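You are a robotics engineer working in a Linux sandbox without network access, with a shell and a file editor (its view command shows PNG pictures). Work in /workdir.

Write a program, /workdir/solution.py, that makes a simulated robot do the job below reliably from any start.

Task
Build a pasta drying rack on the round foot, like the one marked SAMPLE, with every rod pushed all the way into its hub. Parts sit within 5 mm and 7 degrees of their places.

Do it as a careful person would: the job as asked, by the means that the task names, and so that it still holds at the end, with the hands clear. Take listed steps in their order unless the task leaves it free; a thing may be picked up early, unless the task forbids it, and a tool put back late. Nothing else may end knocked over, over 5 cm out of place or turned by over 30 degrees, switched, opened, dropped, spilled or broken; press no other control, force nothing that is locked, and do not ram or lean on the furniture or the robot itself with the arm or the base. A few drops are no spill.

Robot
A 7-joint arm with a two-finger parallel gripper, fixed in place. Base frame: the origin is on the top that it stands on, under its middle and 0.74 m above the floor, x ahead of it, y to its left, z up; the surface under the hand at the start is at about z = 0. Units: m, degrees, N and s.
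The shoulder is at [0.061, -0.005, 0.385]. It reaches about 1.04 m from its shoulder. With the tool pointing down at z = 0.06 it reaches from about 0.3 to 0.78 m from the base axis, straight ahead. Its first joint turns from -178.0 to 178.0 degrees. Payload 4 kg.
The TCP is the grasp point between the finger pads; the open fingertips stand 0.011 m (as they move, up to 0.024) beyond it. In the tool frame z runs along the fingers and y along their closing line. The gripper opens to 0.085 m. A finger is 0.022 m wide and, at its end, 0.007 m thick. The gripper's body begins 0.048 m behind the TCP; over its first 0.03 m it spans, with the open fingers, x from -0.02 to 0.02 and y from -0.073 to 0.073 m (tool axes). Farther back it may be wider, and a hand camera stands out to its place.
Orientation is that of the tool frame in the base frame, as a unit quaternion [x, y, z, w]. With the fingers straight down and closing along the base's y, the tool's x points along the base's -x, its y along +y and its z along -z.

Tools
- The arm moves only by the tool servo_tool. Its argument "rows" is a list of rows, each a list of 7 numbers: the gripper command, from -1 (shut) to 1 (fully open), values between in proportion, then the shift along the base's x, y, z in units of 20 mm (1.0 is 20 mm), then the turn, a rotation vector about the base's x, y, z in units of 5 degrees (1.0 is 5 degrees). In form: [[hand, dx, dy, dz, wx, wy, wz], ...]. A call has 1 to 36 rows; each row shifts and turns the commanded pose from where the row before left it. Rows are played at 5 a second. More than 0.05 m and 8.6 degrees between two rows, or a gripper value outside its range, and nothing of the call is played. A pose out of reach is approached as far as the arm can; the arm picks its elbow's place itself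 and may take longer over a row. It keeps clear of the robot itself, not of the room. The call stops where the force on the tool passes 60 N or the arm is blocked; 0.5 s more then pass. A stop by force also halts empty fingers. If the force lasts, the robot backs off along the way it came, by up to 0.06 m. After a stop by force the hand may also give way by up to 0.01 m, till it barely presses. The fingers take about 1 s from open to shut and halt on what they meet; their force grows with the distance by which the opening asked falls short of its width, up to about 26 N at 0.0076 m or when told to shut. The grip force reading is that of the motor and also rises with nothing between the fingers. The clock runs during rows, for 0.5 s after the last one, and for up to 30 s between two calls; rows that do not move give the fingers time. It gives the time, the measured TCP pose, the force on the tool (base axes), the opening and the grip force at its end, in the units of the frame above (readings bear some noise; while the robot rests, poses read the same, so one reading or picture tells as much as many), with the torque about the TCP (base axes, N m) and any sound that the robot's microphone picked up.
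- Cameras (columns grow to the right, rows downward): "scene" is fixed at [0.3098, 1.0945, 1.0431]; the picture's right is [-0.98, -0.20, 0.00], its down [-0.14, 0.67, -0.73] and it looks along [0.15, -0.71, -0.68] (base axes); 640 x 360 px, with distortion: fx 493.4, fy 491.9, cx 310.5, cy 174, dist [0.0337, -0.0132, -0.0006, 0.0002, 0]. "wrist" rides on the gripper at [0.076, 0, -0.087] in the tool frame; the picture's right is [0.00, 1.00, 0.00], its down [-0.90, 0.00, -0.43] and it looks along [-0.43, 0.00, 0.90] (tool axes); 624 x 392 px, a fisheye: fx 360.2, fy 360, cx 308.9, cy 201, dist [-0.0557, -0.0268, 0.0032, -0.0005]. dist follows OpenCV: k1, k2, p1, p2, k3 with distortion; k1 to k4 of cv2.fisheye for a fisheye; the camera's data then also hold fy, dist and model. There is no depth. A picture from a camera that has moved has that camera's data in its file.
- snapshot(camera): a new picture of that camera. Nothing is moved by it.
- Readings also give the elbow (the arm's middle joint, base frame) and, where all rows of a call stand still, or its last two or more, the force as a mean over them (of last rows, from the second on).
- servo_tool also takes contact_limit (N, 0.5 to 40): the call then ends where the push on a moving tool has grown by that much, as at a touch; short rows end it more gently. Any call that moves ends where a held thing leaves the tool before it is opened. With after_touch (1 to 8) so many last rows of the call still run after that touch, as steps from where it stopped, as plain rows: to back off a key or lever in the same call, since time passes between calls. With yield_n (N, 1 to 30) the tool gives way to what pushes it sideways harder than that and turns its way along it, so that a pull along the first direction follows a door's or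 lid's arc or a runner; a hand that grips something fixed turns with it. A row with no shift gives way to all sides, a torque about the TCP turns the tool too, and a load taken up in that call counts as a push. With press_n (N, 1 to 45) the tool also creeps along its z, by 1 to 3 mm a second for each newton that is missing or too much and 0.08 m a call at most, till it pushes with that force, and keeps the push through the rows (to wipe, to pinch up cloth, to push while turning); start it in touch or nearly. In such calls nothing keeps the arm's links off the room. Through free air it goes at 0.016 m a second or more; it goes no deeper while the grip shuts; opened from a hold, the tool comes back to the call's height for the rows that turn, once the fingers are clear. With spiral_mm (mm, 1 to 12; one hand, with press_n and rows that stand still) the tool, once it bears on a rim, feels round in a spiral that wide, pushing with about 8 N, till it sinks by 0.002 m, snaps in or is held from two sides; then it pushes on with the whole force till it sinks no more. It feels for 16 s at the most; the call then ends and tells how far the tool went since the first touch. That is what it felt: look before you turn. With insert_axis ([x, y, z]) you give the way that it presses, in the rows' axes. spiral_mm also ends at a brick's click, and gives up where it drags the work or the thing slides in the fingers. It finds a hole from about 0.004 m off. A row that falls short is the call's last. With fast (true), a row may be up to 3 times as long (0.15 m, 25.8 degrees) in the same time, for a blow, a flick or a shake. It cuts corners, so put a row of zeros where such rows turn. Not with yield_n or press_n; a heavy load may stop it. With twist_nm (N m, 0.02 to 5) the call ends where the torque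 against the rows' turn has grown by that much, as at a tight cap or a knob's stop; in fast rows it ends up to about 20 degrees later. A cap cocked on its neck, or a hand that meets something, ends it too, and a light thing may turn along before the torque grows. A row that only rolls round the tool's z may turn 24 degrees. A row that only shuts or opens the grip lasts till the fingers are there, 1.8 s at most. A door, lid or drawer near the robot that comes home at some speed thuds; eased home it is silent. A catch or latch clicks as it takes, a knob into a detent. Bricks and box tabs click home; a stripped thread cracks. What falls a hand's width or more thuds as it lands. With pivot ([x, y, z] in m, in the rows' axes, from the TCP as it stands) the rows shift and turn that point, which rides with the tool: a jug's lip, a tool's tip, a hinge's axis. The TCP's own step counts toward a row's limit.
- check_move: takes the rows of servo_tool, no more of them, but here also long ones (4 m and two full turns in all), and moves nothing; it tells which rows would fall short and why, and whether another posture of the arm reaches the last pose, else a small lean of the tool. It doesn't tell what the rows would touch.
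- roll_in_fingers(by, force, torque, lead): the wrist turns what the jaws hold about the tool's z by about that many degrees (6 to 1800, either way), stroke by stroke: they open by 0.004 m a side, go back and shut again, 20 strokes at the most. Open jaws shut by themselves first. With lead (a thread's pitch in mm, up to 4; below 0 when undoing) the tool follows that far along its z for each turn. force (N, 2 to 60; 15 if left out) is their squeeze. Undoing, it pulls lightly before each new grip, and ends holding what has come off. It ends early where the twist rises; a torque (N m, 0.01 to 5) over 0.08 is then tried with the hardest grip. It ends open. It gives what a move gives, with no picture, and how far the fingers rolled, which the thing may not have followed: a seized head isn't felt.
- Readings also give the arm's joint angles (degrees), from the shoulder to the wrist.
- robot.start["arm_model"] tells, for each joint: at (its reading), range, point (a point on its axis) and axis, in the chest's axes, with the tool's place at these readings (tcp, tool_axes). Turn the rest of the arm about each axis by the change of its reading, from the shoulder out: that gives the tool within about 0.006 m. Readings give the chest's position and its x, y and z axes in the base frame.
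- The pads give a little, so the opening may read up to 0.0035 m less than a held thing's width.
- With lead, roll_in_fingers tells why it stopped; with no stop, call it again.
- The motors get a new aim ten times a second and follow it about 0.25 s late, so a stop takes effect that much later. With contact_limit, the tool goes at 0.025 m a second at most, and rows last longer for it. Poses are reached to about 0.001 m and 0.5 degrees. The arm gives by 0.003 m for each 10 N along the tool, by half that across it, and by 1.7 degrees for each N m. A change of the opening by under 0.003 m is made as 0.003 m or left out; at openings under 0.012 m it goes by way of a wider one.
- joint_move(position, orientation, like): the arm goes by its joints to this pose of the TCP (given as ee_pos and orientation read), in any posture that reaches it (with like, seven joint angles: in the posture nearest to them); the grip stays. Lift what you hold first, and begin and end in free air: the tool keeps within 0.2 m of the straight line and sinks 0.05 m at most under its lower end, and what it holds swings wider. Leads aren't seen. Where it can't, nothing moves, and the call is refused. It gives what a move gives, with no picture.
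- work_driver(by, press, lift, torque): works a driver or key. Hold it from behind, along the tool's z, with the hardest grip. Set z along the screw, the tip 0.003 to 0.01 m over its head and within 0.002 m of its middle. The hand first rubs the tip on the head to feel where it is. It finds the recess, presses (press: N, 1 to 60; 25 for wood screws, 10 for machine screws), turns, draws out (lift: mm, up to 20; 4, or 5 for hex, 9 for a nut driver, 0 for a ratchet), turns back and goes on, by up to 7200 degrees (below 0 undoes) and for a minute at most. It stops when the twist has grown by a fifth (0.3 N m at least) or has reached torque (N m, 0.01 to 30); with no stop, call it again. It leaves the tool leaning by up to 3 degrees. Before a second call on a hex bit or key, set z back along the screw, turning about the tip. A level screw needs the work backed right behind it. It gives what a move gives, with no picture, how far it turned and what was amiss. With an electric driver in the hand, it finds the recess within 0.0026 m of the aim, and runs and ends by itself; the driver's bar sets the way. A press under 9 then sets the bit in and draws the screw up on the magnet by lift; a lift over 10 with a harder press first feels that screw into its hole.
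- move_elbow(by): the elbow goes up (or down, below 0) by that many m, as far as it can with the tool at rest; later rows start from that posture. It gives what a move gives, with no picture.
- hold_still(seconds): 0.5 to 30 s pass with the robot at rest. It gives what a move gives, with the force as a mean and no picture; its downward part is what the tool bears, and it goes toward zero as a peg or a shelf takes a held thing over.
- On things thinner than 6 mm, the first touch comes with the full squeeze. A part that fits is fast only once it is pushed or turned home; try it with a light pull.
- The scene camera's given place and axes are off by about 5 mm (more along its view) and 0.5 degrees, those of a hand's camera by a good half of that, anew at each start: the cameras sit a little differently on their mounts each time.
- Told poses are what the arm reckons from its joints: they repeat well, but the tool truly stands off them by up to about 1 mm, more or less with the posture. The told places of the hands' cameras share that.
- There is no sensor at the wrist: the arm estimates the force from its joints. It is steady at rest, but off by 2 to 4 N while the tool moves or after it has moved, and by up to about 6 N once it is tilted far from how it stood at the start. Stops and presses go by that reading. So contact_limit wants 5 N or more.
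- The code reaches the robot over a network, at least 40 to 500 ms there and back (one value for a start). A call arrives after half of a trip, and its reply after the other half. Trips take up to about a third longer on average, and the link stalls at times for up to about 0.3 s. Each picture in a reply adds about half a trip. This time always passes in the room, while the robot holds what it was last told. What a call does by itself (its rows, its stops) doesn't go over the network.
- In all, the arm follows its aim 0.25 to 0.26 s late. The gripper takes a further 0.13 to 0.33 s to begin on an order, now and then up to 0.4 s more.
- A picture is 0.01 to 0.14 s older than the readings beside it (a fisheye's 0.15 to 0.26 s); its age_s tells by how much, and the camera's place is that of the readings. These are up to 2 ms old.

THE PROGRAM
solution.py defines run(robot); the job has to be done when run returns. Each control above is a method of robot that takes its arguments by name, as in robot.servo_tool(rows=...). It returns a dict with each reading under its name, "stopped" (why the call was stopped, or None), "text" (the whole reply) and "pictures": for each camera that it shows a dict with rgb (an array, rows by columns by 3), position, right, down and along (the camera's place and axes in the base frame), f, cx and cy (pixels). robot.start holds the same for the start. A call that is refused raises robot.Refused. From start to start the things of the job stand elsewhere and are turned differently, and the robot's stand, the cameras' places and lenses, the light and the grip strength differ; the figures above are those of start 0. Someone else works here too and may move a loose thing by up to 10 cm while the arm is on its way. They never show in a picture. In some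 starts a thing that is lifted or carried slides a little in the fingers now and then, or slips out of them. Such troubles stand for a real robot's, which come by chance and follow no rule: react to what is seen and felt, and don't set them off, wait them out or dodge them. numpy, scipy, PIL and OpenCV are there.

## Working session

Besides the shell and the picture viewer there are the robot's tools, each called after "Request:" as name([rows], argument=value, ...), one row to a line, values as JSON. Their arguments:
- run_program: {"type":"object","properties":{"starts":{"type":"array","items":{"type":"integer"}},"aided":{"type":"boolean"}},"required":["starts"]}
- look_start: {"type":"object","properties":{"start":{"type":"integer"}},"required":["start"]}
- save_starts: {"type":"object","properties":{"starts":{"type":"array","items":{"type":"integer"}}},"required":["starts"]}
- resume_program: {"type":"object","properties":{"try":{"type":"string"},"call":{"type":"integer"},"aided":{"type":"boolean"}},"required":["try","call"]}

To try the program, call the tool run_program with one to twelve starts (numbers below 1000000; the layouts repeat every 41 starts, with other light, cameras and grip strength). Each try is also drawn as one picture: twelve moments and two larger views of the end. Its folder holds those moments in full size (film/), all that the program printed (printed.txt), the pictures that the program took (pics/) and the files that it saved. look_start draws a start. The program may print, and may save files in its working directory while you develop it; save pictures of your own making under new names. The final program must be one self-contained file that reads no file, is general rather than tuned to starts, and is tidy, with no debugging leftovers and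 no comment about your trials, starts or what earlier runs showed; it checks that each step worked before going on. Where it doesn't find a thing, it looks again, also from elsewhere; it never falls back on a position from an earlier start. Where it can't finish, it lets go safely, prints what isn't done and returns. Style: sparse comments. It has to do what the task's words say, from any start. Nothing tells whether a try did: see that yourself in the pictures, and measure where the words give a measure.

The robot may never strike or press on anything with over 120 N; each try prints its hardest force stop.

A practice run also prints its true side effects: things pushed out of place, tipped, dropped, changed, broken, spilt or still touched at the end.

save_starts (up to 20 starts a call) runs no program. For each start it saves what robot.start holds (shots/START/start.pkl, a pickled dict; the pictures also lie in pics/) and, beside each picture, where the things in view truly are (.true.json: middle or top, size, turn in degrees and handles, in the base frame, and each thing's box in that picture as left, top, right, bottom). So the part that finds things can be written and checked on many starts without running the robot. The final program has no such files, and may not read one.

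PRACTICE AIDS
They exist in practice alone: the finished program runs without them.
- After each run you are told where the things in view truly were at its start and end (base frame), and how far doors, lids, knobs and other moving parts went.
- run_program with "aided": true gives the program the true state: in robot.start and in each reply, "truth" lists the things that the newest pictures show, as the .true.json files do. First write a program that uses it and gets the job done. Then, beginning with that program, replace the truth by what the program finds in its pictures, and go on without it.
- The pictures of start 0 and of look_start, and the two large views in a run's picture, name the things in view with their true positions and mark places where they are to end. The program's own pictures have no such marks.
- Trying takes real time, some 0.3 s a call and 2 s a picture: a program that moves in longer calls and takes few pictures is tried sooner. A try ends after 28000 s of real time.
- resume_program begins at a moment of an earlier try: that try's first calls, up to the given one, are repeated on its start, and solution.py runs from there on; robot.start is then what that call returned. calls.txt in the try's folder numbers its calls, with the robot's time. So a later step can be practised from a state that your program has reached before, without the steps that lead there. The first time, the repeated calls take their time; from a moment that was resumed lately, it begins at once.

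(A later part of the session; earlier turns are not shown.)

```bash
cd /workdir && sed -n 300,660p src/p5_job.py
```

```text
        """Shuts the fingers on a part with the grasp that suits costs(angles)."""
        arm, width = self.arm, grip_width(part)
        for _ in range(5):
            angles = grasp_angles(part)
            cost = self.pick_costs(part, angles) + costs(angles) + self.variety(len(angles))
            poses, arm.opening = grasps(part, angles), min(gape(width) + 0.02, 0.085)
            aimed = poses[self.go_to_best(backed(poses, HOVER), cost, f'the {part.kind} is out of reach')]
            view, by_corners = self.look(), cornerwise(part, aimed[3])
            if not (self.refresh(part, [view]) or self.inspect(part) if part.upright else self.refresh_lying(part, view)):
                raise self.loss(part, f'a {part.kind} is not where it was')
            poses = grasps(part, grasp_angles(part))
            poses = poses[cornerwise(part, poses[:, 3]) == by_corners]
            pose = poses[np.abs(wrap(poses[:, 3:] - aimed[3:])).sum(1).argmin()]
            if flat(pose - aimed) < 0.012 and abs(wrap(pose[3] - aimed[3])) < 12 and flat(arm.p - view.p) < 0.002:
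                break
        else:
            raise self.loss(part, f'the {part.kind} does not stay in one place')
        arm.opening = gape(width)
        self.line(backed(pose, 0.028), 0.015, rest=2)
        self.line(pose, 0.004, rest=1, contact_limit=8)
        if np.linalg.norm(arm.p - pose[:3]) > 0.003:
            excuse = f'the fingers met something at the {part.kind}'
            raise Trouble(excuse) if part.cradled and self.setbacks < 2 else self.loss(part, excuse)
        if not -0.0025 < arm.grip(0) - width < 0.0025 + 0.006 * by_corners:
            raise self.loss(part, f'the fingers missed the {part.kind}')
        self.loose.remove(part)
        self.held, self.span, self.slid = in_hand(part, arm.pose, arm.p, arm.R), width, False
        if part.cradled:
            self.slots.append(part)

    def lift(self):
        self.line(moved(self.arm.pose, 0.015 * UP), 0.006)
        way = unit(UP - 0.7 * self.arm.R[:, 2])
        self.line(moved(self.arm.pose, 0.06 * way), 0.02, rest=1)
        self.feel(self.look())

    def let_go(self):
        """Opens the fingers and draws them back; returns the part where it was left."""
        arm = self.arm
        part, self.held = self.carried(), None
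        arm.grip(self.span + 0.014)
        self.line(backed(arm.pose, 0.03), 0.01)
        arm.opening = min(gape(self.span) + 0.02, 0.085)
        self.line(backed(arm.pose, HOVER - 0.03), rest=2)
        return part

    def place_costs(self, part, angles, ways, extra=()):
        """For each grasp, the least cost of putting the part down at one of the poses ways(held)."""
        room, known, costs = self.room([part], extra), {}, []
        for pose in grasps(part, angles):
            held = in_hand(part, pose, pose[:3], frames(pose))
            pitch, tilt = resting_pitch(held)
            key = round(pitch), tilt
            if key not in known:
                known[key] = self.seat_costs(ways(held), room, grip_width(part)).min() + tilt / 8
            costs.append(known[key])
        return np.array(costs)

    def retake_cost(self, part):
        """How hard it will be to take a part from where it rests, with a grasp that can stand it up."""
        angles = grasp_angles(part)
        if part.kind != 'rod':
            angles = angles[frames(poses_at(part.p, angles))[..., 2] @ part.axis < -0.45]
        return self.pick_costs(part, angles).min(initial=AWKWARD)

    @staticmethod
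    def seat_costs(poses, room, width):
        way = moved(poses, 0.03 * UP), moved(poses, 0.06 * UP), backed(poses, HOVER)
        return np.max([room.cost(p, hand_balls(gape(width))) for p in way], 0) + 2 * posture(poses)[2] ** 8

    def free_spots(self, part, margin):
        """Places on the table, nearest first, where the part would have room."""
        spots = table_spots(0.015)
        reach, size = flat(spots - SHOULDER), ROD_HALF if part.kind in ('rod', 'post') else RADIUS[part.kind]
        spots = spots[(reach > 0.27) & (reach < 0.66) & (np.abs(azimuth(spots) - self.middle) < 65) & (azimuth(spots) < 80)]
        spots = spots[self.clutter(part).gaps(np.c_[spots + 0.02 * UP, np.full(len(spots), size)]) > margin]
        ring = spots[:, None] + (size + 0.02) * toward(np.arange(0, 360, 30.))
        on_table = (share_of(self.maps, 'table', ring) > 0.3) | (flat(ring - part.p) < size + 0.05)
        spots = spots[on_table.mean(1) > 0.8]
        return spots[np.argsort(flat(spots - part.p))]

    def parking(self, part):
        """A choice of open places on the table, in easy reach and away from the rack and the sample."""
        racks = np.array([other.p for other in self.fixed[:1] + self.stack + self.of_kind('foot') if other is not part])
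        chosen = []
        for margin, apart in ((0.08, 0.32), (0.05, 0.29), (0.03, 0.26), (0.02, 0.22), (0.01, 0)):
            spots = self.free_spots(part, margin)
            for spot in sorted(spots, key=lambda spot: abs(flat(spot - SHOULDER) - EASY_REACH)):
                if flat(spot - racks).min() > apart and all(flat(spot - other) > 0.08 for other in chosen):
                    chosen.append(spot)
            if len(chosen) > 12 * (margin > 0.02):
                return chosen[:20]
        raise NoWay(f'found no room for the {part.kind} on the table')

    def lower(self, ways):
        """Puts the held part down at the best of the poses ways(held); returns its index and the part."""
        poses = ways(self.held)
        cost = self.seat_costs(poses, self.room(), self.span) + np.abs(poses[:, 3] - self.arm.pose[3]) / 400
        for i in np.flatnonzero(np.isfinite(cost)):
            cost[i] += flat(poses[i] - self.arm.pose) + self.retake_cost(self.held.carried_to(poses[i, :3], frames(poses[i])))
        i = self.go_to_best(moved(poses, 0.06 * UP), cost + self.variety(len(cost)), f'found no way to set the {self.held.kind} down')
        self.feel(self.look())
        pose = ways(self.held)[i]
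        self.line(moved(pose, 0.012 * UP), 0.015)
        self.line(moved(pose, -0.001 * UP), 0.002, rest=1, contact_limit=8)
        return i, self.let_go()

    def set_down(self, spots):
        _, part = self.lower(functools.partial(table_poses, spots))
        spot = at(part.middle, 0)
        if not part.upright:
            self.loose.append(Part.resting(part.kind, spot, bearing(part.axis), 90))
            return self.loose[-1]
        part = Part.standing(part.kind, spot, part.yaw)
        self.loose.append(part)
        return part if self.refresh(part, [self.look()], 0.02) else self.confirm(part)

    def slot_poses(self, held):
        """Six poses for each empty slot of the cradles that lay the held rod into it."""
        return np.vstack([placings(held, slot.p + 0.001 * UP, grid(bearing(slot.axis) + [0, 180], [level_pitch(held)], [-10, 0, 10]))
                          for slot in self.slots])

    def put_away(self):
        """Lays a held rod back into a cradle, where it can be gripped well, and anything else on the table."""
        if self.held.kind == 'rod' and self.slots and abs((self.held.p - 0.016 * UP) @ self.held.axis) < 0.031:
            with contextlib.suppress(NoWay):
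                self.loose.append(self.slots.pop(self.lower(self.slot_poses)[0] // 6))
                return self.loose[-1]
        return self.set_down(self.parking(self.carried()))

    def lower_anyhow(self):
        """Lowers the held part just as it hangs till it touches, over an open place if the arm gets to one."""
        with contextlib.suppress(NoWay):
            poses = np.array([[*at(spot, 0.22), azimuth(spot), 0, 0] for spot in self.parking(self.carried())])
            self.go_to_best(poses, self.room().cost(poses, self.hand()), 'found no open place')
        self.line(np.r_[at(self.arm.pose, 0.03), self.arm.pose[3:]], 0.003, contact_limit=6)
        self.lost.append(self.let_go())

    def shift(self, part, spots):
        """Takes a part to one of the spots on the table, and stands it up there if it can."""
        self.pick(part, lambda angles: self.place_costs(part, angles, functools.partial(table_poses, spots)))
        self.lift()
        return self.set_down(spots)

    # ------------------------------------------------------------ making room

    @staticmethod
    def rack_plan(foot):
        """The parts of the finished rack: the stack from the post up, and the rods from the bottom up."""
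        stack, rods = [foot], []
        for kind in ORDER[1:]:
            stack.append(seat_on(stack[-1], kind))
            if kind == 'hub':
                rods += [spoke(stack[-1], hole) for hole in range(4)]
        return stack[1:], rods

    def site_cost(self, foot):
        """How hard the rack is to build on the foot: the worst of its holes."""
        stack, rods = self.rack_plan(foot)
        room = self.room(self.loose + self.stack)
        if room.gaps(np.vstack([Part('rod', rod.point(-0.04), rod.R).balls() for rod in rods])).min() < 0.01:
            return np.inf
        angles = grid([-15, 0, 15], [-30, -15, 0, 15, 30])
        stretch = 50 * max(abs(flat(foot.p - SHOULDER) - EASY_REACH) - 0.06, 0)
        return stretch + max((entry_costs(rod, angles, room) + (angles[:, 0] / 15) ** 2).min() for rod in rods)

    def better_site(self, foot):
        here = self.site_cost(foot)
        spots = self.free_spots(foot, 0.02)[:240] if here > 2.5 else []
        costs = [self.site_cost(Part('foot', spot, foot.R)) + 5 * flat(spot - foot.p) for spot in spots]
        return spots[np.argmin(costs)] if min(costs, default=np.inf) < here - 0.5 else None

    def place_foot(self):
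        """Squares the foot's peg with the fingers, and moves the foot if the rack cannot be built where it stands."""
        foot = (self.of_kind('foot') or [self.seek('foot')])[0]
        for last in (False, False, True):
            self.pick(foot, lambda angles: 0)
            quality, foot = measure(self.let_go(), [self.look()], [0.003, 0.003, 0], [0, 0, 0])
            foot = Part.standing('foot', at(foot.p, 0), foot.yaw)
            self.loose.append(foot)
            if quality < 0.55:
                raise Trouble('the foot is not where it was')
            spot = None if last else self.better_site(foot)
            if spot is None:
                break
            foot = self.shift(foot, [spot])
        self.stack = [self.loose.pop()]

    def clear_site(self):
        """Moves hubs and the knob away if the rack's rods will be in the way of taking them."""
        foot = self.stack[0]
        stack, rods = self.rack_plan(foot)
        hubs = sorted(self.of_kind('hub'), key=lambda hub: flat(hub.p - foot.p))
        for part, level in zip(hubs[1:] + self.of_kind('knob'), (1, 2, 3)):
            built = stack[:1 + level] + rods[:4 * level]

            def cost_at(spot):
                there = Part(part.kind, spot, part.R)
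                angles = grasp_angles(there)
                self.loose[self.loose.index(part)] = there
                cost = self.pick_costs(there, angles, built) + self.seat_choice(there, angles, stack[1 + level], built)
                self.loose[self.loose.index(there)] = part
                return cost.min()

            if flat(part.p - foot.p) < 0.18 or cost_at(part.p) > 4:
                spots = self.free_spots(part, 0.04)
                spots = spots[flat(spots - foot.p) > 0.27][:60:2]
                if len(spots):
                    self.shift(part, [min(spots, key=lambda spot: cost_at(spot) + 5 * flat(spot - part.p))])

    # ------------------------------------------------------------ stacking

    def seat_choice(self, part, angles, seat, extra=()):
        headings = seat.yaw + PEG_TURN.get(part.kind, 0) + np.arange(4) * 90
        slanted = np.abs(angles[:, 1]) > (23 if part.kind == 'knob' else 31)
        return self.place_costs(part, angles, functools.partial(set_poses, seat.p, headings), extra) + AWKWARD * slanted

    def refresh_top(self, views):
        """Measures the top of the stack again; tells whether it is about where it was."""
        top = self.stack[-1]
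        quality, found = measure(top, views, [0.005, 0.005, 0], [0, 0, 0], starts=NEARBY)
        if quality < (0.58 if top.kind == 'hub' else 0.45):
            return False
        self.rack_moved(found.p)
        return True

    def rack_moved(self, top_place, turn=0.):
        pivot, R = self.stack[-1].p, spin(UP * turn)
        for part in self.stack + list(self.spokes.values()):
            part.p, part.R = top_place + R @ (part.p - pivot), R @ part.R

    def sight(self, pose):
        """Measures the held part and the top of the stack in one picture."""
        self.go(pose)
        view = self.look()
        if not self.feel(view):
            raise Trouble(f'the {self.held.kind} is not seen properly in the fingers')
        if not self.refresh_top([view]):
            raise Trouble('the rack is not where it was')

    def fetch(self, part, costs):
        """Picks a part up and lifts it; one that is awkward to take is first moved to a better place."""
        angles = grasp_angles(part)
        if (self.pick_costs(part, angles) + costs(part, angles)).min() > AWKWARD:
            part = self.shift(part, self.parking(part))
        self.pick(part, lambda angles: costs(part, angles))
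        self.lift()

    def add_part(self, kind):
        arm, below = self.arm, self.stack[-1]
        part = min(self.of_kind(kind) or [self.seek(kind)], key=lambda part: flat(part.p - below.p))
        for _ in range(3):
            if not part.upright:
                part = self.shift(part, self.parking(part))
        if not part.upright:
            raise Trouble(f'the {kind} could not be stood up')
        self.fetch(part, lambda part, angles: self.seat_choice(part, angles, seat_on(below, kind)))
        seat = seat_on(below, kind)
        headings = seat.yaw + PEG_TURN.get(kind, 0) + np.arange(4) * 90
        poses = placings(self.held, seat.p, grid(headings, [level_pitch(self.held)], [0]))
        cost = self.seat_costs(poses, self.room(), self.span)
        if np.isinf(cost.min()):
            raise Trouble(f'the {kind} sits badly in the fingers')
        pose = poses[cost.argmin()]
        sights = np.array([moved(pose, 0.045 * UP - back * toward(pose[3])) for back in (0.05, 0.04, 0.025)])
        for offset in ((0, 0), (0, 0), (0.0025, 0), (-0.0025, 0), (0, 0.0025), (0, -0.0025)):
            self.sight(sights[np.argmin(posture(sights)[2].clip(0.85))])
            if self.find_socket(seat_on(below, kind).p + spin(UP * pose[3])[:, :2] @ offset, pose[3]):
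                break
        else:
            raise Trouble(f'the {kind} did not go onto its peg')
        self.straighten()
        part = self.let_go()
        if not self.find_seated(part):
            self.lost.append(part)
        if self.stack[-1] is below:
            raise Trouble(f'the {kind} does not sit on its peg')

    def find_socket(self, point, heading):
        """Tries the held part lightly on the peg at several turns and places, and pushes it home once it sinks."""
        arm, heights = self.arm, {}
        ring = 0.0013 * toward(np.arange(0, 360, 60))

        def trials():
            yield from ((turn, 0, 0) for turn in (range(-44, 47, 4) if self.held.kind == 'knob' else (0, 4, -4, 8, -8)))
            for change, shifts in ((3, [UP]), (-3, [UP]), (0, ring), (3, [UP]), (-3, [UP])):
                turn, x, y = min(heights, key=heights.get)
                yield from ((turn + change, x + dx, y + dy) for dx, dy, _ in shifts)

        for turn, x, y in trials():
            pose = placings(self.held, point + [x, y, 0], [[heading + turn, level_pitch(self.held), 0]])[0]
            self.line(np.r_[pose[:2], arm.pose[2], pose[3:]], 0.015)
            self.line(moved(pose, 0.018 * UP), 0.012, rest=1)
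            self.line(moved(pose, -0.002 * UP), 0.0015, rest=1, contact_limit=13)
            height = heights[turn, x, y] = arm.p[2] - pose[2]
            if 0.002 < height < 0.0105:
                self.line(moved(pose, -0.01 * UP), 0.0015, rest=1, contact_limit=32)
                self.feel(self.look())
            if height < 0.0105 and self.carried().p[2] < point[2] + 0.01:
                return True
            self.line(np.r_[arm.pose[:2], pose[2] + 0.019, arm.pose[3:]])
        return False

    def straighten(self):
        """With the newest part still held, takes the lean out of the stack."""
        lean = at(self.stack[0].p - self.carried().p, 0)
        lean *= np.clip(flat(lean) - 0.001, 0, 0.005) / (flat(lean) + 1e-9)
        self.line(placings(self.held, self.carried().p + lean + 0.0005 * UP, [self.arm.pose[3:]])[0], 0.002, rest=1)

    def find_seated(self, part):
        """Tells whether the part is on top of the stack; one that cannot be pressed home there counts as loose."""
        seat = seat_on(self.stack[-1], part.kind)
        for press in range(3):
            starts = [(0, 0, z) for z in (0, 0.007, PEG_H)] + [(x, y, PEG_H) for x, y in grid(*[[-0.004, 0.004]] * 2)]
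            quality, found = measure(seat, [self.look()], [0.002, 0.002, 0.004], [0, 0, 0], starts=starts)
            height = found.p[2] - seat.p[2]
            if quality < (0.55 if part.kind == 'post' else 0.62):
                return False
            if height > 0.009 or press == 2 or height < 0.0025 and (press or part.kind != 'knob'):
                break
            self.press_down(found)
        if height > 0.0045:
            self.loose.append(found)
        else:
            yaw = seat.yaw + wrap(part.yaw - seat.yaw, 90) / 2 * (part.kind != 'knob')
            self.stack.append(Part.standing(part.kind, seat.p, yaw))
        return True

    def find_cocked(self, seat, views):
        """Tells whether a part hangs askew on the top peg; if so, it counts as loose."""
        starts = [(0, 0, 0.012, *tilt) for tilt in grid(*[[0, -14, 14]] * 2)]
        quality, found = measure(seat, views, [0.003, 0.003, 0.01], [12, 12, 0], starts=starts)
        if quality > 0.6:
            self.loose.append(found)
        return quality > 0.6

    def press_down(self, part):
        """Presses on a part's top with the shut fingers, and comes back."""
        arm, back = self.arm, self.arm.pose
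        top = part.point(HEIGHT[part.kind] + PEG_H * (part.kind in PEG_TURN))
        poses = backed(poses_at(top, grid([back[3]], PITCHES, [0])), tip_depth(0))
        pose = poses[np.argmin(self.seat_costs(poses, self.room(), 0.) + 4 * lean_cost(poses))]
        arm.grip(0.006)
        self.line(moved(pose, 0.03 * UP))
        self.line(moved(pose, 0.008 * UP), 0.01)
        self.line(moved(pose, -0.025 * UP), 0.0015, rest=1, contact_limit=40)
        self.line(moved(pose, 0.03 * UP), 0.01)
        arm.opening = 0.07
        self.line(back, rest=4)

    # ------------------------------------------------------------ the rods

    def take_rod(self, home):
        """Picks up a rod in a way that suits its place; a fallen one goes by way of a cradle."""
        by_pitch = entry_costs(home, grid(PITCHES, ROLLS), self.room()).reshape(len(PITCHES), -1).min(1)

        def costs(_, angles):
            return by_pitch[np.searchsorted(PITCHES, angles[:, 1])]

        def rating(rod):
            angles = grasp_angles(rod)
```

```bash
cd /workdir && cat src/p1_base.py src/p2_cam.py src/p2b_find.py
```

```text
"""Builds the pasta drying rack: post, three hubs with four rods each, and the knob.

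A pose is (x, y, z, heading, pitch, roll). Heading is where the camera's side of the hand
faces, pitch tips the fingers that way, and roll leans the hand about the heading.
"""
import contextlib
import functools
import itertools
import time

import cv2
import numpy as np
from scipy import ndimage
from scipy.spatial import KDTree
from scipy.spatial.transform import Rotation as Rot

UP = np.array([0., 0., 1.])
FLIP = np.diag([1., -1., -1.])

ORDER = ('foot', 'post', 'hub', 'hub', 'hub', 'knob')
PEG_HALF, PEG_H = 0.0075, 0.014
RADIUS = {'foot': 0.082, 'post': 0.020, 'hub': 0.028, 'knob': 0.016, 'rod': 0.006}
HEIGHT = {'foot': 0.0245, 'post': 0.150, 'hub': 0.046, 'knob': 0.042}
MIDDLE = {'foot': 0.012, 'post': 0.080, 'hub': 0.023, 'knob': 0.020, 'rod': 0.}
RESTING_TILTS = {'foot': (0,), 'post': (0, 90), 'hub': (0, 90, 146, 180), 'knob': (0, 90, 180), 'rod': (90,)}
PEG_TURN = {'foot': 0., 'post': 0., 'hub': 30.}
PROFILE = {
    'foot': [(0, 0), (0.082, 0), (0.082, 0.018), (0.076, 0.0245), (0, 0.0245)],
    'post': [(0, 0), (0.02, 0), (0.02, 0.016), (0.0138, 0.034), (0.0138, 0.129), (0.02, 0.143), (0.02, 0.15), (0, 0.15)],
    'hub': [(0, 0), (0.0278, 0), (0.0278, 0.0458), (0, 0.0458)],
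    'knob': [(0, 0), (0.016, 0), (0.016, 0.028), (0.011, 0.037), (0, 0.042)],
    'rod': [(0, -0.08), (0.0048, -0.08), (0.006, -0.0782), (0.006, 0.0782), (0.0048, 0.08), (0, 0.08)]}
SHAFT_R = 0.014
ROD_HALF, NOSE, CRADLE_Z, SLOT_GAP = 0.080, 0.070, 0.018, 0.032
HOLE_Z, HOLE_END, DROOP = 0.029, 0.008, 2.6


class Trouble(Exception):
    """A step could not be done."""


class NoWay(Trouble):
    """The arm cannot get to a place."""


def unit(v):
    return v / np.linalg.norm(v, axis=-1, keepdims=True)


def dot(a, b):
    return np.sum(a * b, axis=-1)


def toward(degrees):
    a = np.radians(degrees)
    return np.stack([np.cos(a), np.sin(a), 0 * a], -1)


def bearing(v):
    return np.degrees(np.arctan2(v[..., 1], v[..., 0]))


def flat(v):
    return np.hypot(v[..., 0], v[..., 1])


def wrap(a, period=360.):
    return (a + period / 2) % period - period / 2


def at(p, z):
    return np.array([p[0], p[1], z])


def spin(rotvec):
    return Rot.from_rotvec(rotvec, degrees=True).as_matrix()


def grid(*axes):
    return np.array(list(itertools.product(*axes)), float)


class Part:
    """A part's place: its base (a rod's middle) and its axes, with z along its length."""

    def __init__(self, kind, p, R=np.eye(3), cradled=False):
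        self.kind, self.p, self.R, self.cradled = kind, p, R, cradled
        self.off_middle = 0.02

    @classmethod
    def standing(cls, kind, p, yaw=0.):
        return cls(kind, p, spin(UP * yaw))

    @classmethod
    def lying(cls, kind, p, direction, tilt=90.):
        return cls(kind, p, spin(UP * (direction + 90.)) @ spin([tilt, 0, 0]))

    @classmethod
    def resting(cls, kind, spot, direction, tilt):
        """The part with its middle over the spot and its lowest point at the spot's height."""
        part = cls.lying(kind, spot, direction, tilt)
        r, z = np.array(PROFILE[kind] + ([(PEG_HALF, HEIGHT[kind] + PEG_H)] if kind in PEG_TURN else [])).T
        part.p = spot + at(-MIDDLE[kind] * part.axis, (r * flat(part.axis) - z * part.axis[2]).max())
        return part

    @property
    def yaw(self):
        return bearing(self.R[:, 0])

    @property
    def axis(self):
        return self.R[:, 2]

    @property
    def upright(self):
        return self.kind != 'rod' and self.axis[2] > 0.993

    @property
    def middle(self):
        return self.point(MIDDLE[self.kind])

    def point(self, along):
        return self.p + along * self.axis

    def seen_from(self, p, R):
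        return Part(self.kind, (self.p - p) @ R, R.T @ self.R)

    def carried_to(self, p, R):
        return Part(self.kind, p + R @ self.p, R @ self.R)

    def balls(self):
        if self.kind == 'foot':
            return np.c_[self.point(0.012) + 0.066 * toward(np.arange(0, 360, 20.)) @ self.R.T, np.full(18, 0.018)]
        along, r = {'rod': (np.linspace(-0.074, 0.074, 13), 0.008), 'post': (np.linspace(0.012, 0.148, 8), 0.023),
                    'hub': ([0.023], 0.036), 'knob': ([0.019], 0.024)}[self.kind]
        return np.array([[*self.point(z), r] for z in along])


# ---------------------------------------------------------------- pictures

def tip_depth(opening):
    return np.interp(opening, [0.015, 0.026, 0.04, 0.056, 0.085], [0.0244, 0.0239, 0.0225, 0.0197, 0.011])


def sample(image, uv):
    flat_uv = uv.reshape(-1, 2).astype(np.float32)
    maps = np.pad(flat_uv, ((0, 512 - len(flat_uv) % 512), (0, 0))).reshape(-1, 512, 2)
    out = cv2.remap(image, maps, None, cv2.INTER_LINEAR, borderMode=cv2.BORDER_REPLICATE)
    return out.reshape((-1,) + image.shape[2:])[:len(flat_uv)].reshape(uv.shape[:-1] + image.shape[2:])


def lens_frame(picture):
    return np.asarray(picture['position'], float), np.array([picture[k] for k in ('right', 'down', 'along')], float)


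class View:
    """A picture of the wrist camera with the hand's pose at that moment."""

    def __init__(self, picture, p, R, opening, mount):
        self.lens, self.p, self.R, self.opening = picture, p, R, opening
        self.rgb = np.asarray(picture['rgb'], np.float32)
        self.smooth = cv2.GaussianBlur(self.rgb, (0, 0), 0.7)
        red, green, blue = np.log(self.smooth + 15).transpose(2, 0, 1)
        table = (2 * green - red - blue > 0.15) & (red < green + 0.02) & (self.smooth[..., 1] > 50)
        tint = red - green - (np.median((red - green)[table]) if table.mean() > 0.03 else -0.13)
        glare = (self.smooth[..., 0] - max(np.percentile(self.smooth[..., 0], 99.8), 215) + 24) / 14
        self.wood = np.clip(np.maximum((tint - 0.09) / 0.07, glare), 0, 1)
        self.table = np.float32(table) * (1 - self.wood)
        self.inland = cv2.distanceTransform(np.uint8(self.wood > 0.5), cv2.DIST_L2, 3)
        self.hidden = None
        self.remount(mount)

    def remount(self, mount):
        """Applies the camera's offset (m) and turn (degrees) from its told place."""
        eye, told = lens_frame(self.lens)
        self.eye = eye + mount[:3] @ told
        self.axes = spin(mount[3:]) @ told

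    def pixels(self, points):
        q, c = (points - self.eye) @ self.axes.T, self.lens
        r = flat(q) + 1e-12
        t = np.minimum(np.arctan2(r, q[..., 2]), 1.3)
        s = t * np.polyval(np.r_[np.ravel(c['dist'])[3::-1], 1], t * t) / r
        return np.stack([c['f'] * q[..., 0] * s + c['cx'], c['fy'] * q[..., 1] * s + c['cy']], -1)

    def hide(self, bars):
        """Leaves out of the picture what these bars (end, end, radius) cover."""
        self.hidden = np.zeros(self.wood.shape, np.float32)
        for bar in bars:
            points = np.linspace(bar[:3], bar[3:6], 40)
            for (u, v), distance in zip(self.pixels(points), np.linalg.norm(points - self.eye, axis=1)):
                cv2.circle(self.hidden, (int(u), int(v)), int(self.lens['f'] * (bar[6] + 0.003) / distance), 1., -1)

    def sees(self, points, uv):
        """Which points are in the picture and neither hidden nor behind the fingers."""
        size = np.array(self.rgb.shape[1::-1])
        seen = np.all((uv > 3) & (uv < size - 4), -1) & (flat(uv - size / 2) < 0.53 * size[0])
        if self.hidden is not None:
            seen &= sample(self.hidden, uv) < 0.5
        eye, ray = (self.eye - self.p) @ self.R, (points - self.eye) @ self.R
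        half, tip = self.opening / 2, tip_depth(self.opening) + 0.002
        for x in (0.013, 0.004, -0.004, -0.013):
            t = (x - eye[0]) / np.minimum(ray[..., 0], -1e-6)
            y, z = np.abs(eye[1] + t * ray[..., 1]), eye[2] + t * ray[..., 2]
            outer = half + 0.011 + np.maximum(tip - 0.028 - z, 0) * 1.5
            inner = half - 0.002 - np.maximum(tip - 0.042 - z, 0) * 1.5
            seen &= ~((t < 1) & (z < tip) & (y > inner) & (y < outer))
        return seen

    def read(self, image, points):
        """The image's values at the points, and which of them can be seen."""
        uv = self.pixels(points)
        return sample(image, uv), self.sees(points, uv)


# ---------------------------------------------------------------- finding things

def silhouette(kind):
    """Points (angle from the camera's side, radius, height) on the outline of a standing part."""
    if kind == 'sample':
        column = [(a, 0.028, z) for a in (-90, 90) for z in (0.18, 0.22, 0.26, 0.3)]
        shaft = [(a, SHAFT_R, z) for a in (-90, 90) for z in (0.1, 0.13, 0.15)]
        return np.r_[silhouette('foot'), column, shaft]
    r, h = RADIUS[kind], HEIGHT[kind]
    top = {'knob': 0.032, 'foot': 0.021}.get(kind, h)
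    ring = [(a, r, 0. if abs(a) < 90 else top) for a in range(-165, 180, 30)]
    if kind == 'post':
        return np.array(ring + [(a, SHAFT_R, z) for a in (-90, 90) for z in (0.04, 0.06, 0.08, 0.1, 0.12)])
    return np.array(ring + [(a, r, top / 2) for a in (-90, 90)])


def likeness(kind, views, spots):
    """How well wood inside and table outside the outline fit a part standing at each spot."""
    angle, r, z = silhouette(kind).T
    total, weight, solid = np.zeros(len(spots)), np.full(len(spots), 0.1), np.ones(len(spots))
    for view in views:
        to_eye = view.eye - spots
        distance = np.linalg.norm(to_eye, axis=1)
        out = toward(bearing(to_eye)[:, None] + angle)
        blur = out * (0.002 + 0.008 * distance[:, None, None])
        rim = spots[:, None] + out * r[:, None] + z[:, None] * UP
        core = spots[:, None] + np.linspace(0.01, z.max(), 8)[:, None] * UP
        wood, seen = view.read(view.wood, core)
        solid = np.minimum(solid, 1 - ((1 - wood) * seen).mean(1))
        share, means = to_eye[:, 2] / distance * seen.mean(1), []
        for points in (rim - 0.7 * blur, rim + blur):
            wood, seen = view.read(view.wood, points)
            means.append((wood * seen).sum(1) / np.maximum(seen.sum(1), 1))
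            share = share * seen.mean(1)
        total += share * means[0] ** 3 * (1 - means[1])
        weight += share
    return total / weight * solid ** 3


def table_spots(step):
    spots = grid(np.arange(-0.5, 1.1, step), np.arange(-0.9, 1.0, step), [0])
    return spots[(flat(spots - SHOULDER) < 1.02) & (flat(spots - SHOULDER) > 0.1)]


def find_standing(kind, views, count=1, taken=(), around=None):
    """The best places (score, spot) for a kind of part, away from the taken (spot, radius)."""
    size = RADIUS.get(kind, 0.082)
    step = 0.004 if size < 0.05 else 0.006
    spots = table_spots(step)
    if around is not None:
        spots = spots[flat(spots - around[0]) < around[1]]
    for spot, radius in taken:
        spots = spots[flat(spots - spot) > radius + size - 0.008]
    votes = np.zeros(len(spots))
    for view in views:
        inland, seen = view.read(view.inland, spots + 0.02 * UP)
        inland = inland * np.linalg.norm(spots - view.eye, axis=1) / view.lens['f'] / size
        votes += seen * np.where((inland > 0.3) & (inland < 2.2), 1, -0.9)
    spots, found = spots[votes > 0], []
    scores = likeness(kind, views, spots) if len(spots) else []
    while len(found) < count and len(spots):
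        close = spots[np.argmax(scores)] + grid(*[np.linspace(-step, step, 9)] * 2, [0])
        fine = likeness(kind, views, close)
        found.append((fine.max(), close[fine > fine.max() - 0.01].mean(0)))
        keep = flat(spots - found[-1][1]) > 2 * size - 0.008
        spots, scores = spots[keep], scores[keep]
    return found


def share_of(views, name, points):
    """The mean of one of the views' masks at each point, over the views that show it."""
    values, seen = np.array([view.read(getattr(view, name), points) for view in views]).swapaxes(0, 1)
    return (values * seen).sum(0) / np.maximum(seen.sum(0), 1)


def find_sample(views):
    """The best place (score, spot) for a foot that has three tiers of rods above it, with gaps between them."""
    rods = np.arange(12)[:, None, None]
    star = toward(np.arange(0, 90, 2.)[:, None, None] + 30 * rods[..., 0]) * np.linspace(0.09, 0.16, 5)[:, None]
    star = star + (0.2 + HEIGHT['hub'] * (rods % 3)) * UP
    found = [(0, None)]
    for _, spot in find_standing('sample', views, 4, around=(SHOULDER, 0.8)):
        close = spot + grid(*[np.linspace(-0.016, 0.016, 9)] * 2, [0])
        wood = share_of(views, 'wood', close[:, None, None, None] + star).mean((2, 3))
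        scores = (wood - np.roll(wood, 7, 1)).max(1)
        found.append((scores.max(), close[scores.argmax()]))
    return max(found, key=lambda f: f[0])


def plan_view(views, z, origin, shape, step):
    """The brightness of the plane at height z as seen from above, and where it was seen."""
    points = np.dstack([*(np.mgrid[:shape[0], :shape[1]] * step + np.reshape(origin[:2], (2, 1, 1))), np.full(shape, z)])
    total, weight = np.zeros(shape), np.full(shape, 1e-9)
    for view in views:
        red, seen = view.read(view.smooth[..., 0] * (0.5 + 0.5 * view.wood), points)
        w = seen * ((view.eye[2] - z) / dot(points - view.eye, points - view.eye)) ** 3
        total += w * red
        weight += w
    return np.float32(total / weight), weight > 1e-6


def best_matches(picture, pattern, size, step, count, apart):
    """Best places (score, row and column, angle) of a pattern(along, across) turned any way."""
    half = int(size / step)
    u = np.moveaxis(np.mgrid[-half:half + 1, -half:half + 1] * step, 0, -1)
    angles, scores = np.arange(0, 180, 3), []
    for a in angles:
        wanted, mask = pattern(u @ toward(a)[:2], u @ toward(a + 90)[:2])
        mask = np.float32(mask / mask.sum())
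        wanted = np.float32(wanted - (wanted * mask).sum()) * mask
        match, mean, square = (cv2.filter2D(p, -1, k) for p, k in ((picture, wanted), (picture, mask), (picture ** 2, mask)))
        scores.append(match / np.sqrt((square - mean ** 2 + 200) * (wanted ** 2).sum() / mask.max()))
    turn, scores, found = np.argmax(scores, 0), np.max(scores, 0), []
    for _ in range(count):
        i = np.unravel_index(scores.argmax(), scores.shape)
        found.append((scores[i], np.array(i), angles[turn[i]]))
        cv2.circle(scores, (int(i[1]), int(i[0])), int(apart / step), -1., -1)
    return found


def cradle_pattern(along, across):
    rods = (np.abs(wrap(across - SLOT_GAP / 2, SLOT_GAP)) < 0.0065) & (np.abs(across) < 0.09) & (np.abs(along) < ROD_HALF)
    rails = (np.abs(np.abs(along) - 0.05) < 0.008) & (np.abs(across) < 0.1)
    return np.maximum(rods, 0.6 * rails), (np.abs(along) < 0.095) & (np.abs(across) < 0.125)


def find_cradles(views):
    """The two best places (score, middle, direction of the rods) of full cradles."""
    origin, step = np.array([-0.35, -0.85, CRADLE_Z]), 0.003
    picture, _ = plan_view(views, CRADLE_Z, origin, (450, 570), step)
    found = best_matches(picture, cradle_pattern, 0.16, step, 2, 0.16)
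    return [(score, origin + np.r_[i, 0] * step, angle) for score, i, angle in found]


def stray_wood(kind, views):
    """Middles of the patches of wood on the table that could be such a part, likeliest first."""
    step = 0.003
    points = np.dstack([*(np.mgrid[-120:360, -290:320] * step), np.full((480, 610), RADIUS[kind])])
    wood, table = (share_of(views, name, points) for name in ('wood', 'table'))
    labels, _ = ndimage.label(ndimage.binary_opening(wood > 0.8))
    area, found = 2 * RADIUS[kind] * HEIGHT.get(kind, 2 * ROD_HALF) / step ** 2, []
    for label, count in enumerate(np.bincount(labels.ravel())):
        if label and area / 8 < count < 4 * area:
            patch = labels == label
            around = table[ndimage.binary_dilation(patch, iterations=6) & ~patch].mean()
            found.append((around * min(count / area, area / count) ** 0.5, at(points[patch].mean(0), 0)))
    return [spot for score, spot in sorted(found, key=lambda f: -f[0]) if score > 0.15]
```

```bash
cd /workdir && cat src/p2c_fit.py
```

```text
# ---------------------------------------------------------------- measuring things

NEARBY = np.vstack([np.zeros(3), 0.006 * toward(np.arange(0, 360, 90)), 0.012 * toward(np.arange(0, 360, 45))])


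def outline(kind, eye):
    """Points and tangents of the edges that a turned part shows to an eye, in its own frame."""
    r, z = np.array(PROFILE[kind]).T
    normal = unit(np.c_[np.diff(z), -np.diff(r)])
    level = normal[:, 0] * r[:-1] - normal[:, 1] * (eye[2] - z[:-1])
    points, tangents = [], []
    for j in range(1, len(r) - 1):
        out = toward(np.linspace(0, 360, int(24 + 900 * r[j]), endpoint=False))
        below, above = (normal[k, 0] * (out @ eye) > level[k] for k in (j - 1, j))
        keep = (below != above) | (below & (normal[j - 1] @ normal[j] < (0.8 if kind == 'rod' else 0.3)))
        points.append(out[keep] * r[j] + z[j] * UP)
        tangents.append(np.cross(UP, out[keep]))
        if abs(level[j]) < normal[j, 0] * flat(eye):
            t = np.linspace(0, 1, int((z[j + 1] - z[j]) / 0.003) + 3)[1:-1, None]
            graze = np.degrees(np.arccos(level[j] / normal[j, 0] / flat(eye)))
            for out in toward(bearing(eye) + np.array([-graze, graze])):
                a, b = out * r[j] + z[j] * UP, out * r[j + 1] + z[j + 1] * UP
                points.append(a + t * (b - a))
                tangents.append(unit(b - a) + 0 * t)
    points, tangents = np.vstack(points), np.vstack(tangents)
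    ray = points[:, None] + unit(eye - points)[:, None] * np.geomspace(0.003, 0.18, 40)[:, None]
    peg = PEG_H * (kind in PEG_TURN)
    solid = np.interp(ray[..., 2], z[1:] + np.arange(len(z) - 1) * 1e-9, r[1:], left=0)
    solid = np.maximum(solid, 0.011 * ((ray[..., 2] > z[-1]) & (ray[..., 2] < z[-1] + peg)))
    keep = np.all(flat(ray) > solid - 0.0004, 1)
    return points[keep], tangents[keep]


def peg_outline(kind, eye):
    base, t = HEIGHT[kind] * UP, np.linspace(-0.75, 0.75, 7)[:, None]
    points, tangents = [], []
    for out in toward(PEG_TURN[kind] + np.arange(4) * 90.):
        side = np.cross(UP, out)
        for z in (PEG_H, 0.)[:1 + int(out @ eye > 0.025)]:
            points.append(base + z * UP + PEG_HALF * (out + t * side))
            tangents.append(side + 0 * t)
        if max(out @ eye, side @ eye) > 0.025:
            points.append(base + PEG_HALF * (out + side) + (1 + t[1::2]) * PEG_H / 2 * UP)
            tangents.append(UP + 0 * t[1::2])
    return np.vstack(points), np.vstack(tangents)


def contrast(view, points, tangents, offsets):
    """Colour change across edges at the given offsets (px), with their pixels and normals."""
    uv = view.pixels(points)
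    along = unit(view.pixels(points + 1e-4 * tangents) - uv + 1e-12)
    normal = along[:, ::-1] * [1, -1]
    spots = uv[:, None] + offsets[:, None] * normal[:, None]
    step = sum(k * sample(view.smooth, spots + (k * 0.6 * normal + j * along)[:, None]) for k in (-1, 1) for j in (-1, 0, 1))
    return np.linalg.norm(step, axis=-1) / 3.6, uv, normal


def peg_turn(kind, views, p, R=np.eye(3)):
    """The turn about its own axis at which a part's peg fits the pictures best."""
    angles, scores = np.arange(0, 90, 2.), []
    for turned in R @ spin(angles[:, None] * UP):
        total = []
        for view in views:
            points, tangents = peg_outline(kind, (view.eye - p) @ turned)
            edge = contrast(view, p + points @ turned.T, tangents @ turned.T, np.array([-0.8, 0, 0.8]))[0]
            total.append(np.sqrt(edge.max(1)).mean())
        scores.append(np.mean(total))
    return angles[np.argmax(scores)]


def fit(kind, views, place, spread, widths=(10, 6, 3, 2, 1.5, 1.5), peg=False, start=0., upto=np.inf):
    """Fits place(x) -> (position, rotation) to the part's edges; x has the given spread about 0.

    Returns x, and for the worst view the share of the edges that lie where they should.
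    """
    spread = np.asarray(spread, float)
    x = start + 0 * spread
    for width in widths:
        offsets = np.arange(-width, width + 0.1, 0.5)
        found, (p, R) = [], place(x)
        for view in views:
            eye = (view.eye - p) @ R
            points, tangents = map(np.vstack, zip(*[part(kind, eye) for part in (outline, peg_outline)[:1 + peg]]))
            seen = view.sees(p + points @ R.T, view.pixels(p + points @ R.T)) & (points[:, 2] < upto)
            if seen.sum() < 12:
                return x, 0.
            edge, uv, normal = contrast(view, p + points[seen] @ R.T, tangents[seen] @ R.T, offsets)
            left, middle, right = edge[:, :-2], edge[:, 1:-1], edge[:, 2:]
            peak = offsets[1:-1] + 0.25 * (left - right) / np.minimum(left - 2 * middle + right, -1e-6)
            merit = np.sqrt(middle) * ((middle > left) & (middle >= right)) * np.exp(-(offsets[1:-1] / width) ** 2)
            best = np.arange(len(uv)), merit.argmax(1)
            trust = np.clip((middle[best] - 2.5) / 6, 0, 1) * (merit[best] > 0)
            found.append((points[seen], uv + normal * np.clip(peak[best], -width, width)[:, None], normal, trust))

        def misses(x):
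            p, R = place(x)
            return np.concatenate([dot(v.pixels(p + f[0] @ R.T) - f[1], f[2]) for v, f in zip(views, found)])

        miss, trust = misses(x), np.concatenate([f[3] for f in found])
        slope = np.array([misses(x + d) - miss for d in np.diag(spread * 0.01)]).T * 100
        change = np.zeros(len(x))
        for scale in np.maximum(np.array([0.7, 0.35, 0.2, 0.2]) * width, 0.5):
            weight = trust / (1 + ((miss + slope @ change) / scale) ** 2) ** 2 / scale ** 2 / 6
            change = -np.linalg.solve(slope.T * weight @ slope + np.eye(len(x)), slope.T * weight @ miss + x / spread)
        x = x + change * spread
    good = np.split((np.abs(misses(x)) < 1.2) & (trust > 0.2), np.cumsum([len(f[3]) for f in found])[:-1])
    return x, min(g.mean() for g in good)


def measure(part, views, shift, turn, axes=np.eye(3), pivot=None, starts=((0, 0, 0),), **options):
    """(quality, part) after fitting, with the spreads of shift and turn given in the axes."""
    pivot = part.p if pivot is None else pivot

    def place(x):
        turned = spin(axes @ x[3:])
        return pivot + axes @ x[:3] + turned @ (part.p - pivot), turned @ part.R

    best = 0., part
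    for start in starts:
        x, quality = fit(part.kind, views, place, np.r_[shift, turn] + 1e-7, start=np.pad(start, (0, 6 - len(start))), **options)
        if quality > best[0] + 0.05:
            best = quality, Part(part.kind, *place(x))
        if quality > 0.75:
            break
    return best


def end_shift(rod, views, way, reach=0.012):
    """By how much the rod must slide that way for its ends to fit the edges best."""
    shifts = np.arange(-reach, reach, 0.0002)
    total, count = 0 * shifts, 0 * shifts + 2
    for view in views:
        points, tangents = outline('rod', (view.eye - rod.p) @ rod.R)
        ends = (np.abs(tangents[:, 2]) < 0.9) & (points[:, 2] * (way @ rod.axis) > 0)
        points = (rod.p + shifts[:, None, None] * way + points[ends] @ rod.R.T).reshape(-1, 3)
        edge, uv, _ = contrast(view, points, np.tile(tangents[ends] @ rod.R.T, (len(shifts), 1)), np.zeros(1))
        seen = view.sees(points, uv).reshape(len(shifts), -1)
        total += (np.log(edge + 2).reshape(seen.shape) * seen).sum(1)
        count += seen.sum(1)
    edges = total / count
    # An edge that lies well beyond another one is likely to belong to the background.
    earlier = np.maximum.accumulate(np.pad(edges, (22, 0), 'edge'))[:-22]
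    return shifts[np.argmax(edges * (1 - 0.2 * np.abs(shifts) / reach) - earlier / 4 - np.abs(shifts))]


def length_shift(rod, view):
    """Roughly how far the rod must slide along itself to cover only what looks like a rod; 0 if it does so already."""
    along = np.arange(-130, 131) / 1000
    core = rod.point(along[:, None])
    across = RADIUS['rod'] * unit(np.cross(rod.axis, view.eye - core))
    edges = sum(np.tanh(contrast(view, core + k * across, rod.axis, np.arange(-2, 2.1))[0].max(1) / 6) ** 3 for k in (-1, 1))
    wood, seen = view.read(view.wood, core)
    cover = np.convolve(seen * (wood * (0.6 + 0.7 * edges) - 1), np.ones(int(2000 * ROD_HALF) + 1), 'valid')
    shifts = along[:len(cover)] + ROD_HALF
    cover -= 100 * np.abs(shifts)
    return shifts[cover.argmax()] * (cover.max() > cover[len(cover) // 2] + 5)


def fit_lying(part, view):
    """(quality, part) for a part that lies about where it is thought to."""
    axes, found = Part.lying(part.kind, part.p, bearing(part.axis)).R, [(0., part)]
    for start in grid([0, -0.005, 0.005, -0.01, 0.01], [0], [0, -0.007, 0.007]):
        guess = Part(part.kind, part.p + axes @ start, part.R)
        for _ in range(3):
            quality, fitted = measure(guess, [view], [0.005, 0, 0.005], [0, 3, 0], axes, guess.middle)
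            shift = length_shift(fitted, view) if part.kind == 'rod' else 0
            if not shift:
                found.append((quality - 3 * flat(fitted.p - part.p), fitted))
                break
            guess = Part(part.kind, fitted.point(shift), fitted.R)
    return max(found, key=lambda f: f[0])


def fit_standing(kind, views, p):
    """(quality, part) for a part that stands upright near p."""
    quality, part = measure(Part(kind, p), views, [0.01, 0.01, 0], [0, 0, 0])
    if kind in PEG_TURN and quality > 0.4:
        part = Part.standing(kind, part.p, peg_turn(kind, views, part.p))
        part = measure(part, views, [0.003, 0.003, 0], [0, 0, 5], widths=(2.5, 2, 1.5, 1.5), peg=True)[1]
    return quality, part


def fallen_guesses(kind, view, spot, count=4):
    """The likeliest ways for a part to rest near the spot, going by the edges in one view."""
    spots = spot + grid(*[np.arange(-0.14, 0.14, 0.004)] * 2, [0])
    spots = spots[view.read(view.wood, spots + RADIUS[kind] * UP)[0] > 0.5]
    step = {'rod': 3, 'post': 5}.get(kind, 15)
    ways = [(turn, tilt) for tilt in RESTING_TILTS[kind] for turn in range(0, (180 if kind == 'rod' else 360) if tilt % 180 else 1, step)]
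    scores = np.zeros((len(ways), len(spots)))
    for score, way in zip(scores, ways if len(spots) else ()):
        part = Part.resting(kind, np.zeros(3), *way)
        edge, along = (a @ part.R.T for a in outline(kind, (view.eye - spot - part.p) @ part.R))
        edge, along = (a[np.linspace(0, len(a) - 1, 44).astype(int)] for a in (edge + part.p, along))
        across = 0.0025 * unit(np.cross(along, view.eye - spot - edge))
        ends = PROFILE[kind][0][1] + 0.003, PROFILE[kind][-1][1] - 0.003 + PEG_H * (kind in PEG_TURN)
        wood, seen = view.read(view.wood, spots[:, None] + part.point(np.linspace(*ends, 14)[:, None]))
        solid = (1 - ((1 - wood) * seen).mean(1)) ** 6 * (seen.mean(1) > 0.25)
        keep = solid > 0.3
        if keep.any():
            (a, seen_a), (b, seen_b) = (view.read(view.smooth, spots[keep, None] + edge + k * across) for k in (-1, 1))
            seen = seen_a & seen_b
            score[keep] = solid[keep] * (np.tanh(np.linalg.norm(a - b, axis=-1) / 45) * seen).sum(1) / (seen.sum(1) + 15)
    guesses, (turns, tilts) = [], np.array(ways).T
    while len(guesses) < count and scores.max(initial=0) > 0.15:
        i, j = np.unravel_index(scores.argmax(), scores.shape)
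        guesses.append(Part.resting(kind, spots[j], *ways[i]))
        alike = (tilts == tilts[i]) & (np.abs(wrap(turns - turns[i], 180 if kind == 'rod' else 360)) < 25)
        scores[np.ix_(alike, flat(spots - spots[j]) < 0.02)] = 0
    return guesses


def socket_is_up(part, views):
    """Tells whether the upper end of a part is dark in the middle."""
    face = part.point(max(z for r, z in PROFILE[part.kind] if r > 0.015) * (part.axis[2] > 0))
    points = face + np.array([0.002, 0.013])[:, None, None] * toward(np.arange(0, 360, 30.)) @ part.R.T
    middle, ring = sum(view.read(view.smooth[..., 0], points)[0].mean(1) for view in views)
    return middle < 0.6 * ring


def fit_fallen(kind, views, spot):
    """(quality, part) for a part that rests near the spot in any way, on the table or on other things."""
    found = [(0., None)]
    for view in views:
        for guess in fallen_guesses(kind, view, spot):
            ray, slopes = view.eye - guess.middle, (0, 10, -10) if kind in ('rod', 'post') else (0,)
            axes = Part.lying(kind, guess.p, guess.yaw - 90).R
            for rise, slope in grid([0, 0.012, 0.024], slopes):
                turned = spin(slope * axes[:, 0]) @ guess.R
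                part = Part(kind, guess.middle + ray * rise / ray[2] - MIDDLE[kind] * turned[:, 2], turned)
                quality, part = measure(part, views, [0.008] * 3, [8, 8, 0], part.R, part.middle)
                if kind != 'rod' and abs(part.axis[2]) > 0.7 and socket_is_up(part, views) != (part.axis[2] < 0):
                    part = Part(kind, part.point(HEIGHT[kind]), part.R @ FLIP)
                    quality, part = measure(part, views, [0.008] * 3, [8, 8, 0], part.R, part.middle)
                if kind in PEG_TURN:
                    quality -= 0.2 * (1 - share_of(views, 'wood', part.point(HEIGHT[kind] + 0.008)[None])[0])
                core = part.middle + np.linspace(-0.07, 0.07, 15)[:, None] * part.axis * (kind == 'rod')
                if part.middle[2] > RADIUS[kind] * (kind != 'foot') - 0.008 and share_of(views, 'wood', core).mean() > 0.4:
                    found.append((quality, part))
    return max(found, key=lambda f: f[0])


def hanging(home, out, swing=0.):
    """A rod in its hole. The farther it stands out of it, the more it droops."""
    mouth, turned = home.point(NOSE), spin(swing * UP) @ spin(-DROOP / (1 - 50 * out) * home.R[:, 0])
    return Part('rod', mouth + turned @ (home.point(-out) - mouth), turned @ home.R)


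def fit_spoke(home, views):
    """(quality, rod) for the rod in a hole."""
    mouth, starts = home.point(NOSE), [(0, 0, 0, 0, swing) for swing in (0, 2.5, -2.5, 5, -5, 7.5, -7.5)]
    views = [view for view in views if view.read(view.wood, hanging(home, 0).point(np.array([[-0.07], [-0.09]])))[1].all()]
    found = [measure(hanging(home, out), views, [0.001, 0.0005, 0.004], [0.7, 4, 0], home.R, mouth, starts, upto=-0.03)
             for out in (0, 0.006, 0.011) if views]
    quality, rod = max(found, key=lambda f: f[0] - 8 * abs((f[1].p - home.p) @ home.axis), default=(0., home))
    swing = bearing(mouth - rod.point(-ROD_HALF)) - bearing(home.axis)
    rod = hanging(home, 0, swing)
    return quality, hanging(home, end_shift(rod, views, -rod.axis - 0.4 * UP), swing)


def fit_mount(views, foot):
    """The camera's offset from its told place, from views of the foot in each of which the arm errs a little."""
    def place(x):
        for view, error in zip(views, x[8:].reshape(-1, 3)):
            view.remount(x[2:8] + np.pad(error, (0, 3)))
        return foot.p + [x[0], x[1], 0], foot.R

    spread = np.repeat([0.01, 0.003, 0.3, 0.0005], [2, 3, 3, 3 * len(views)])
    x, quality = fit('foot', views, place, spread, (14, 10, 6, 3, 2, 1.5, 1.5))
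    place(x)
    return quality, x[2:8]
```

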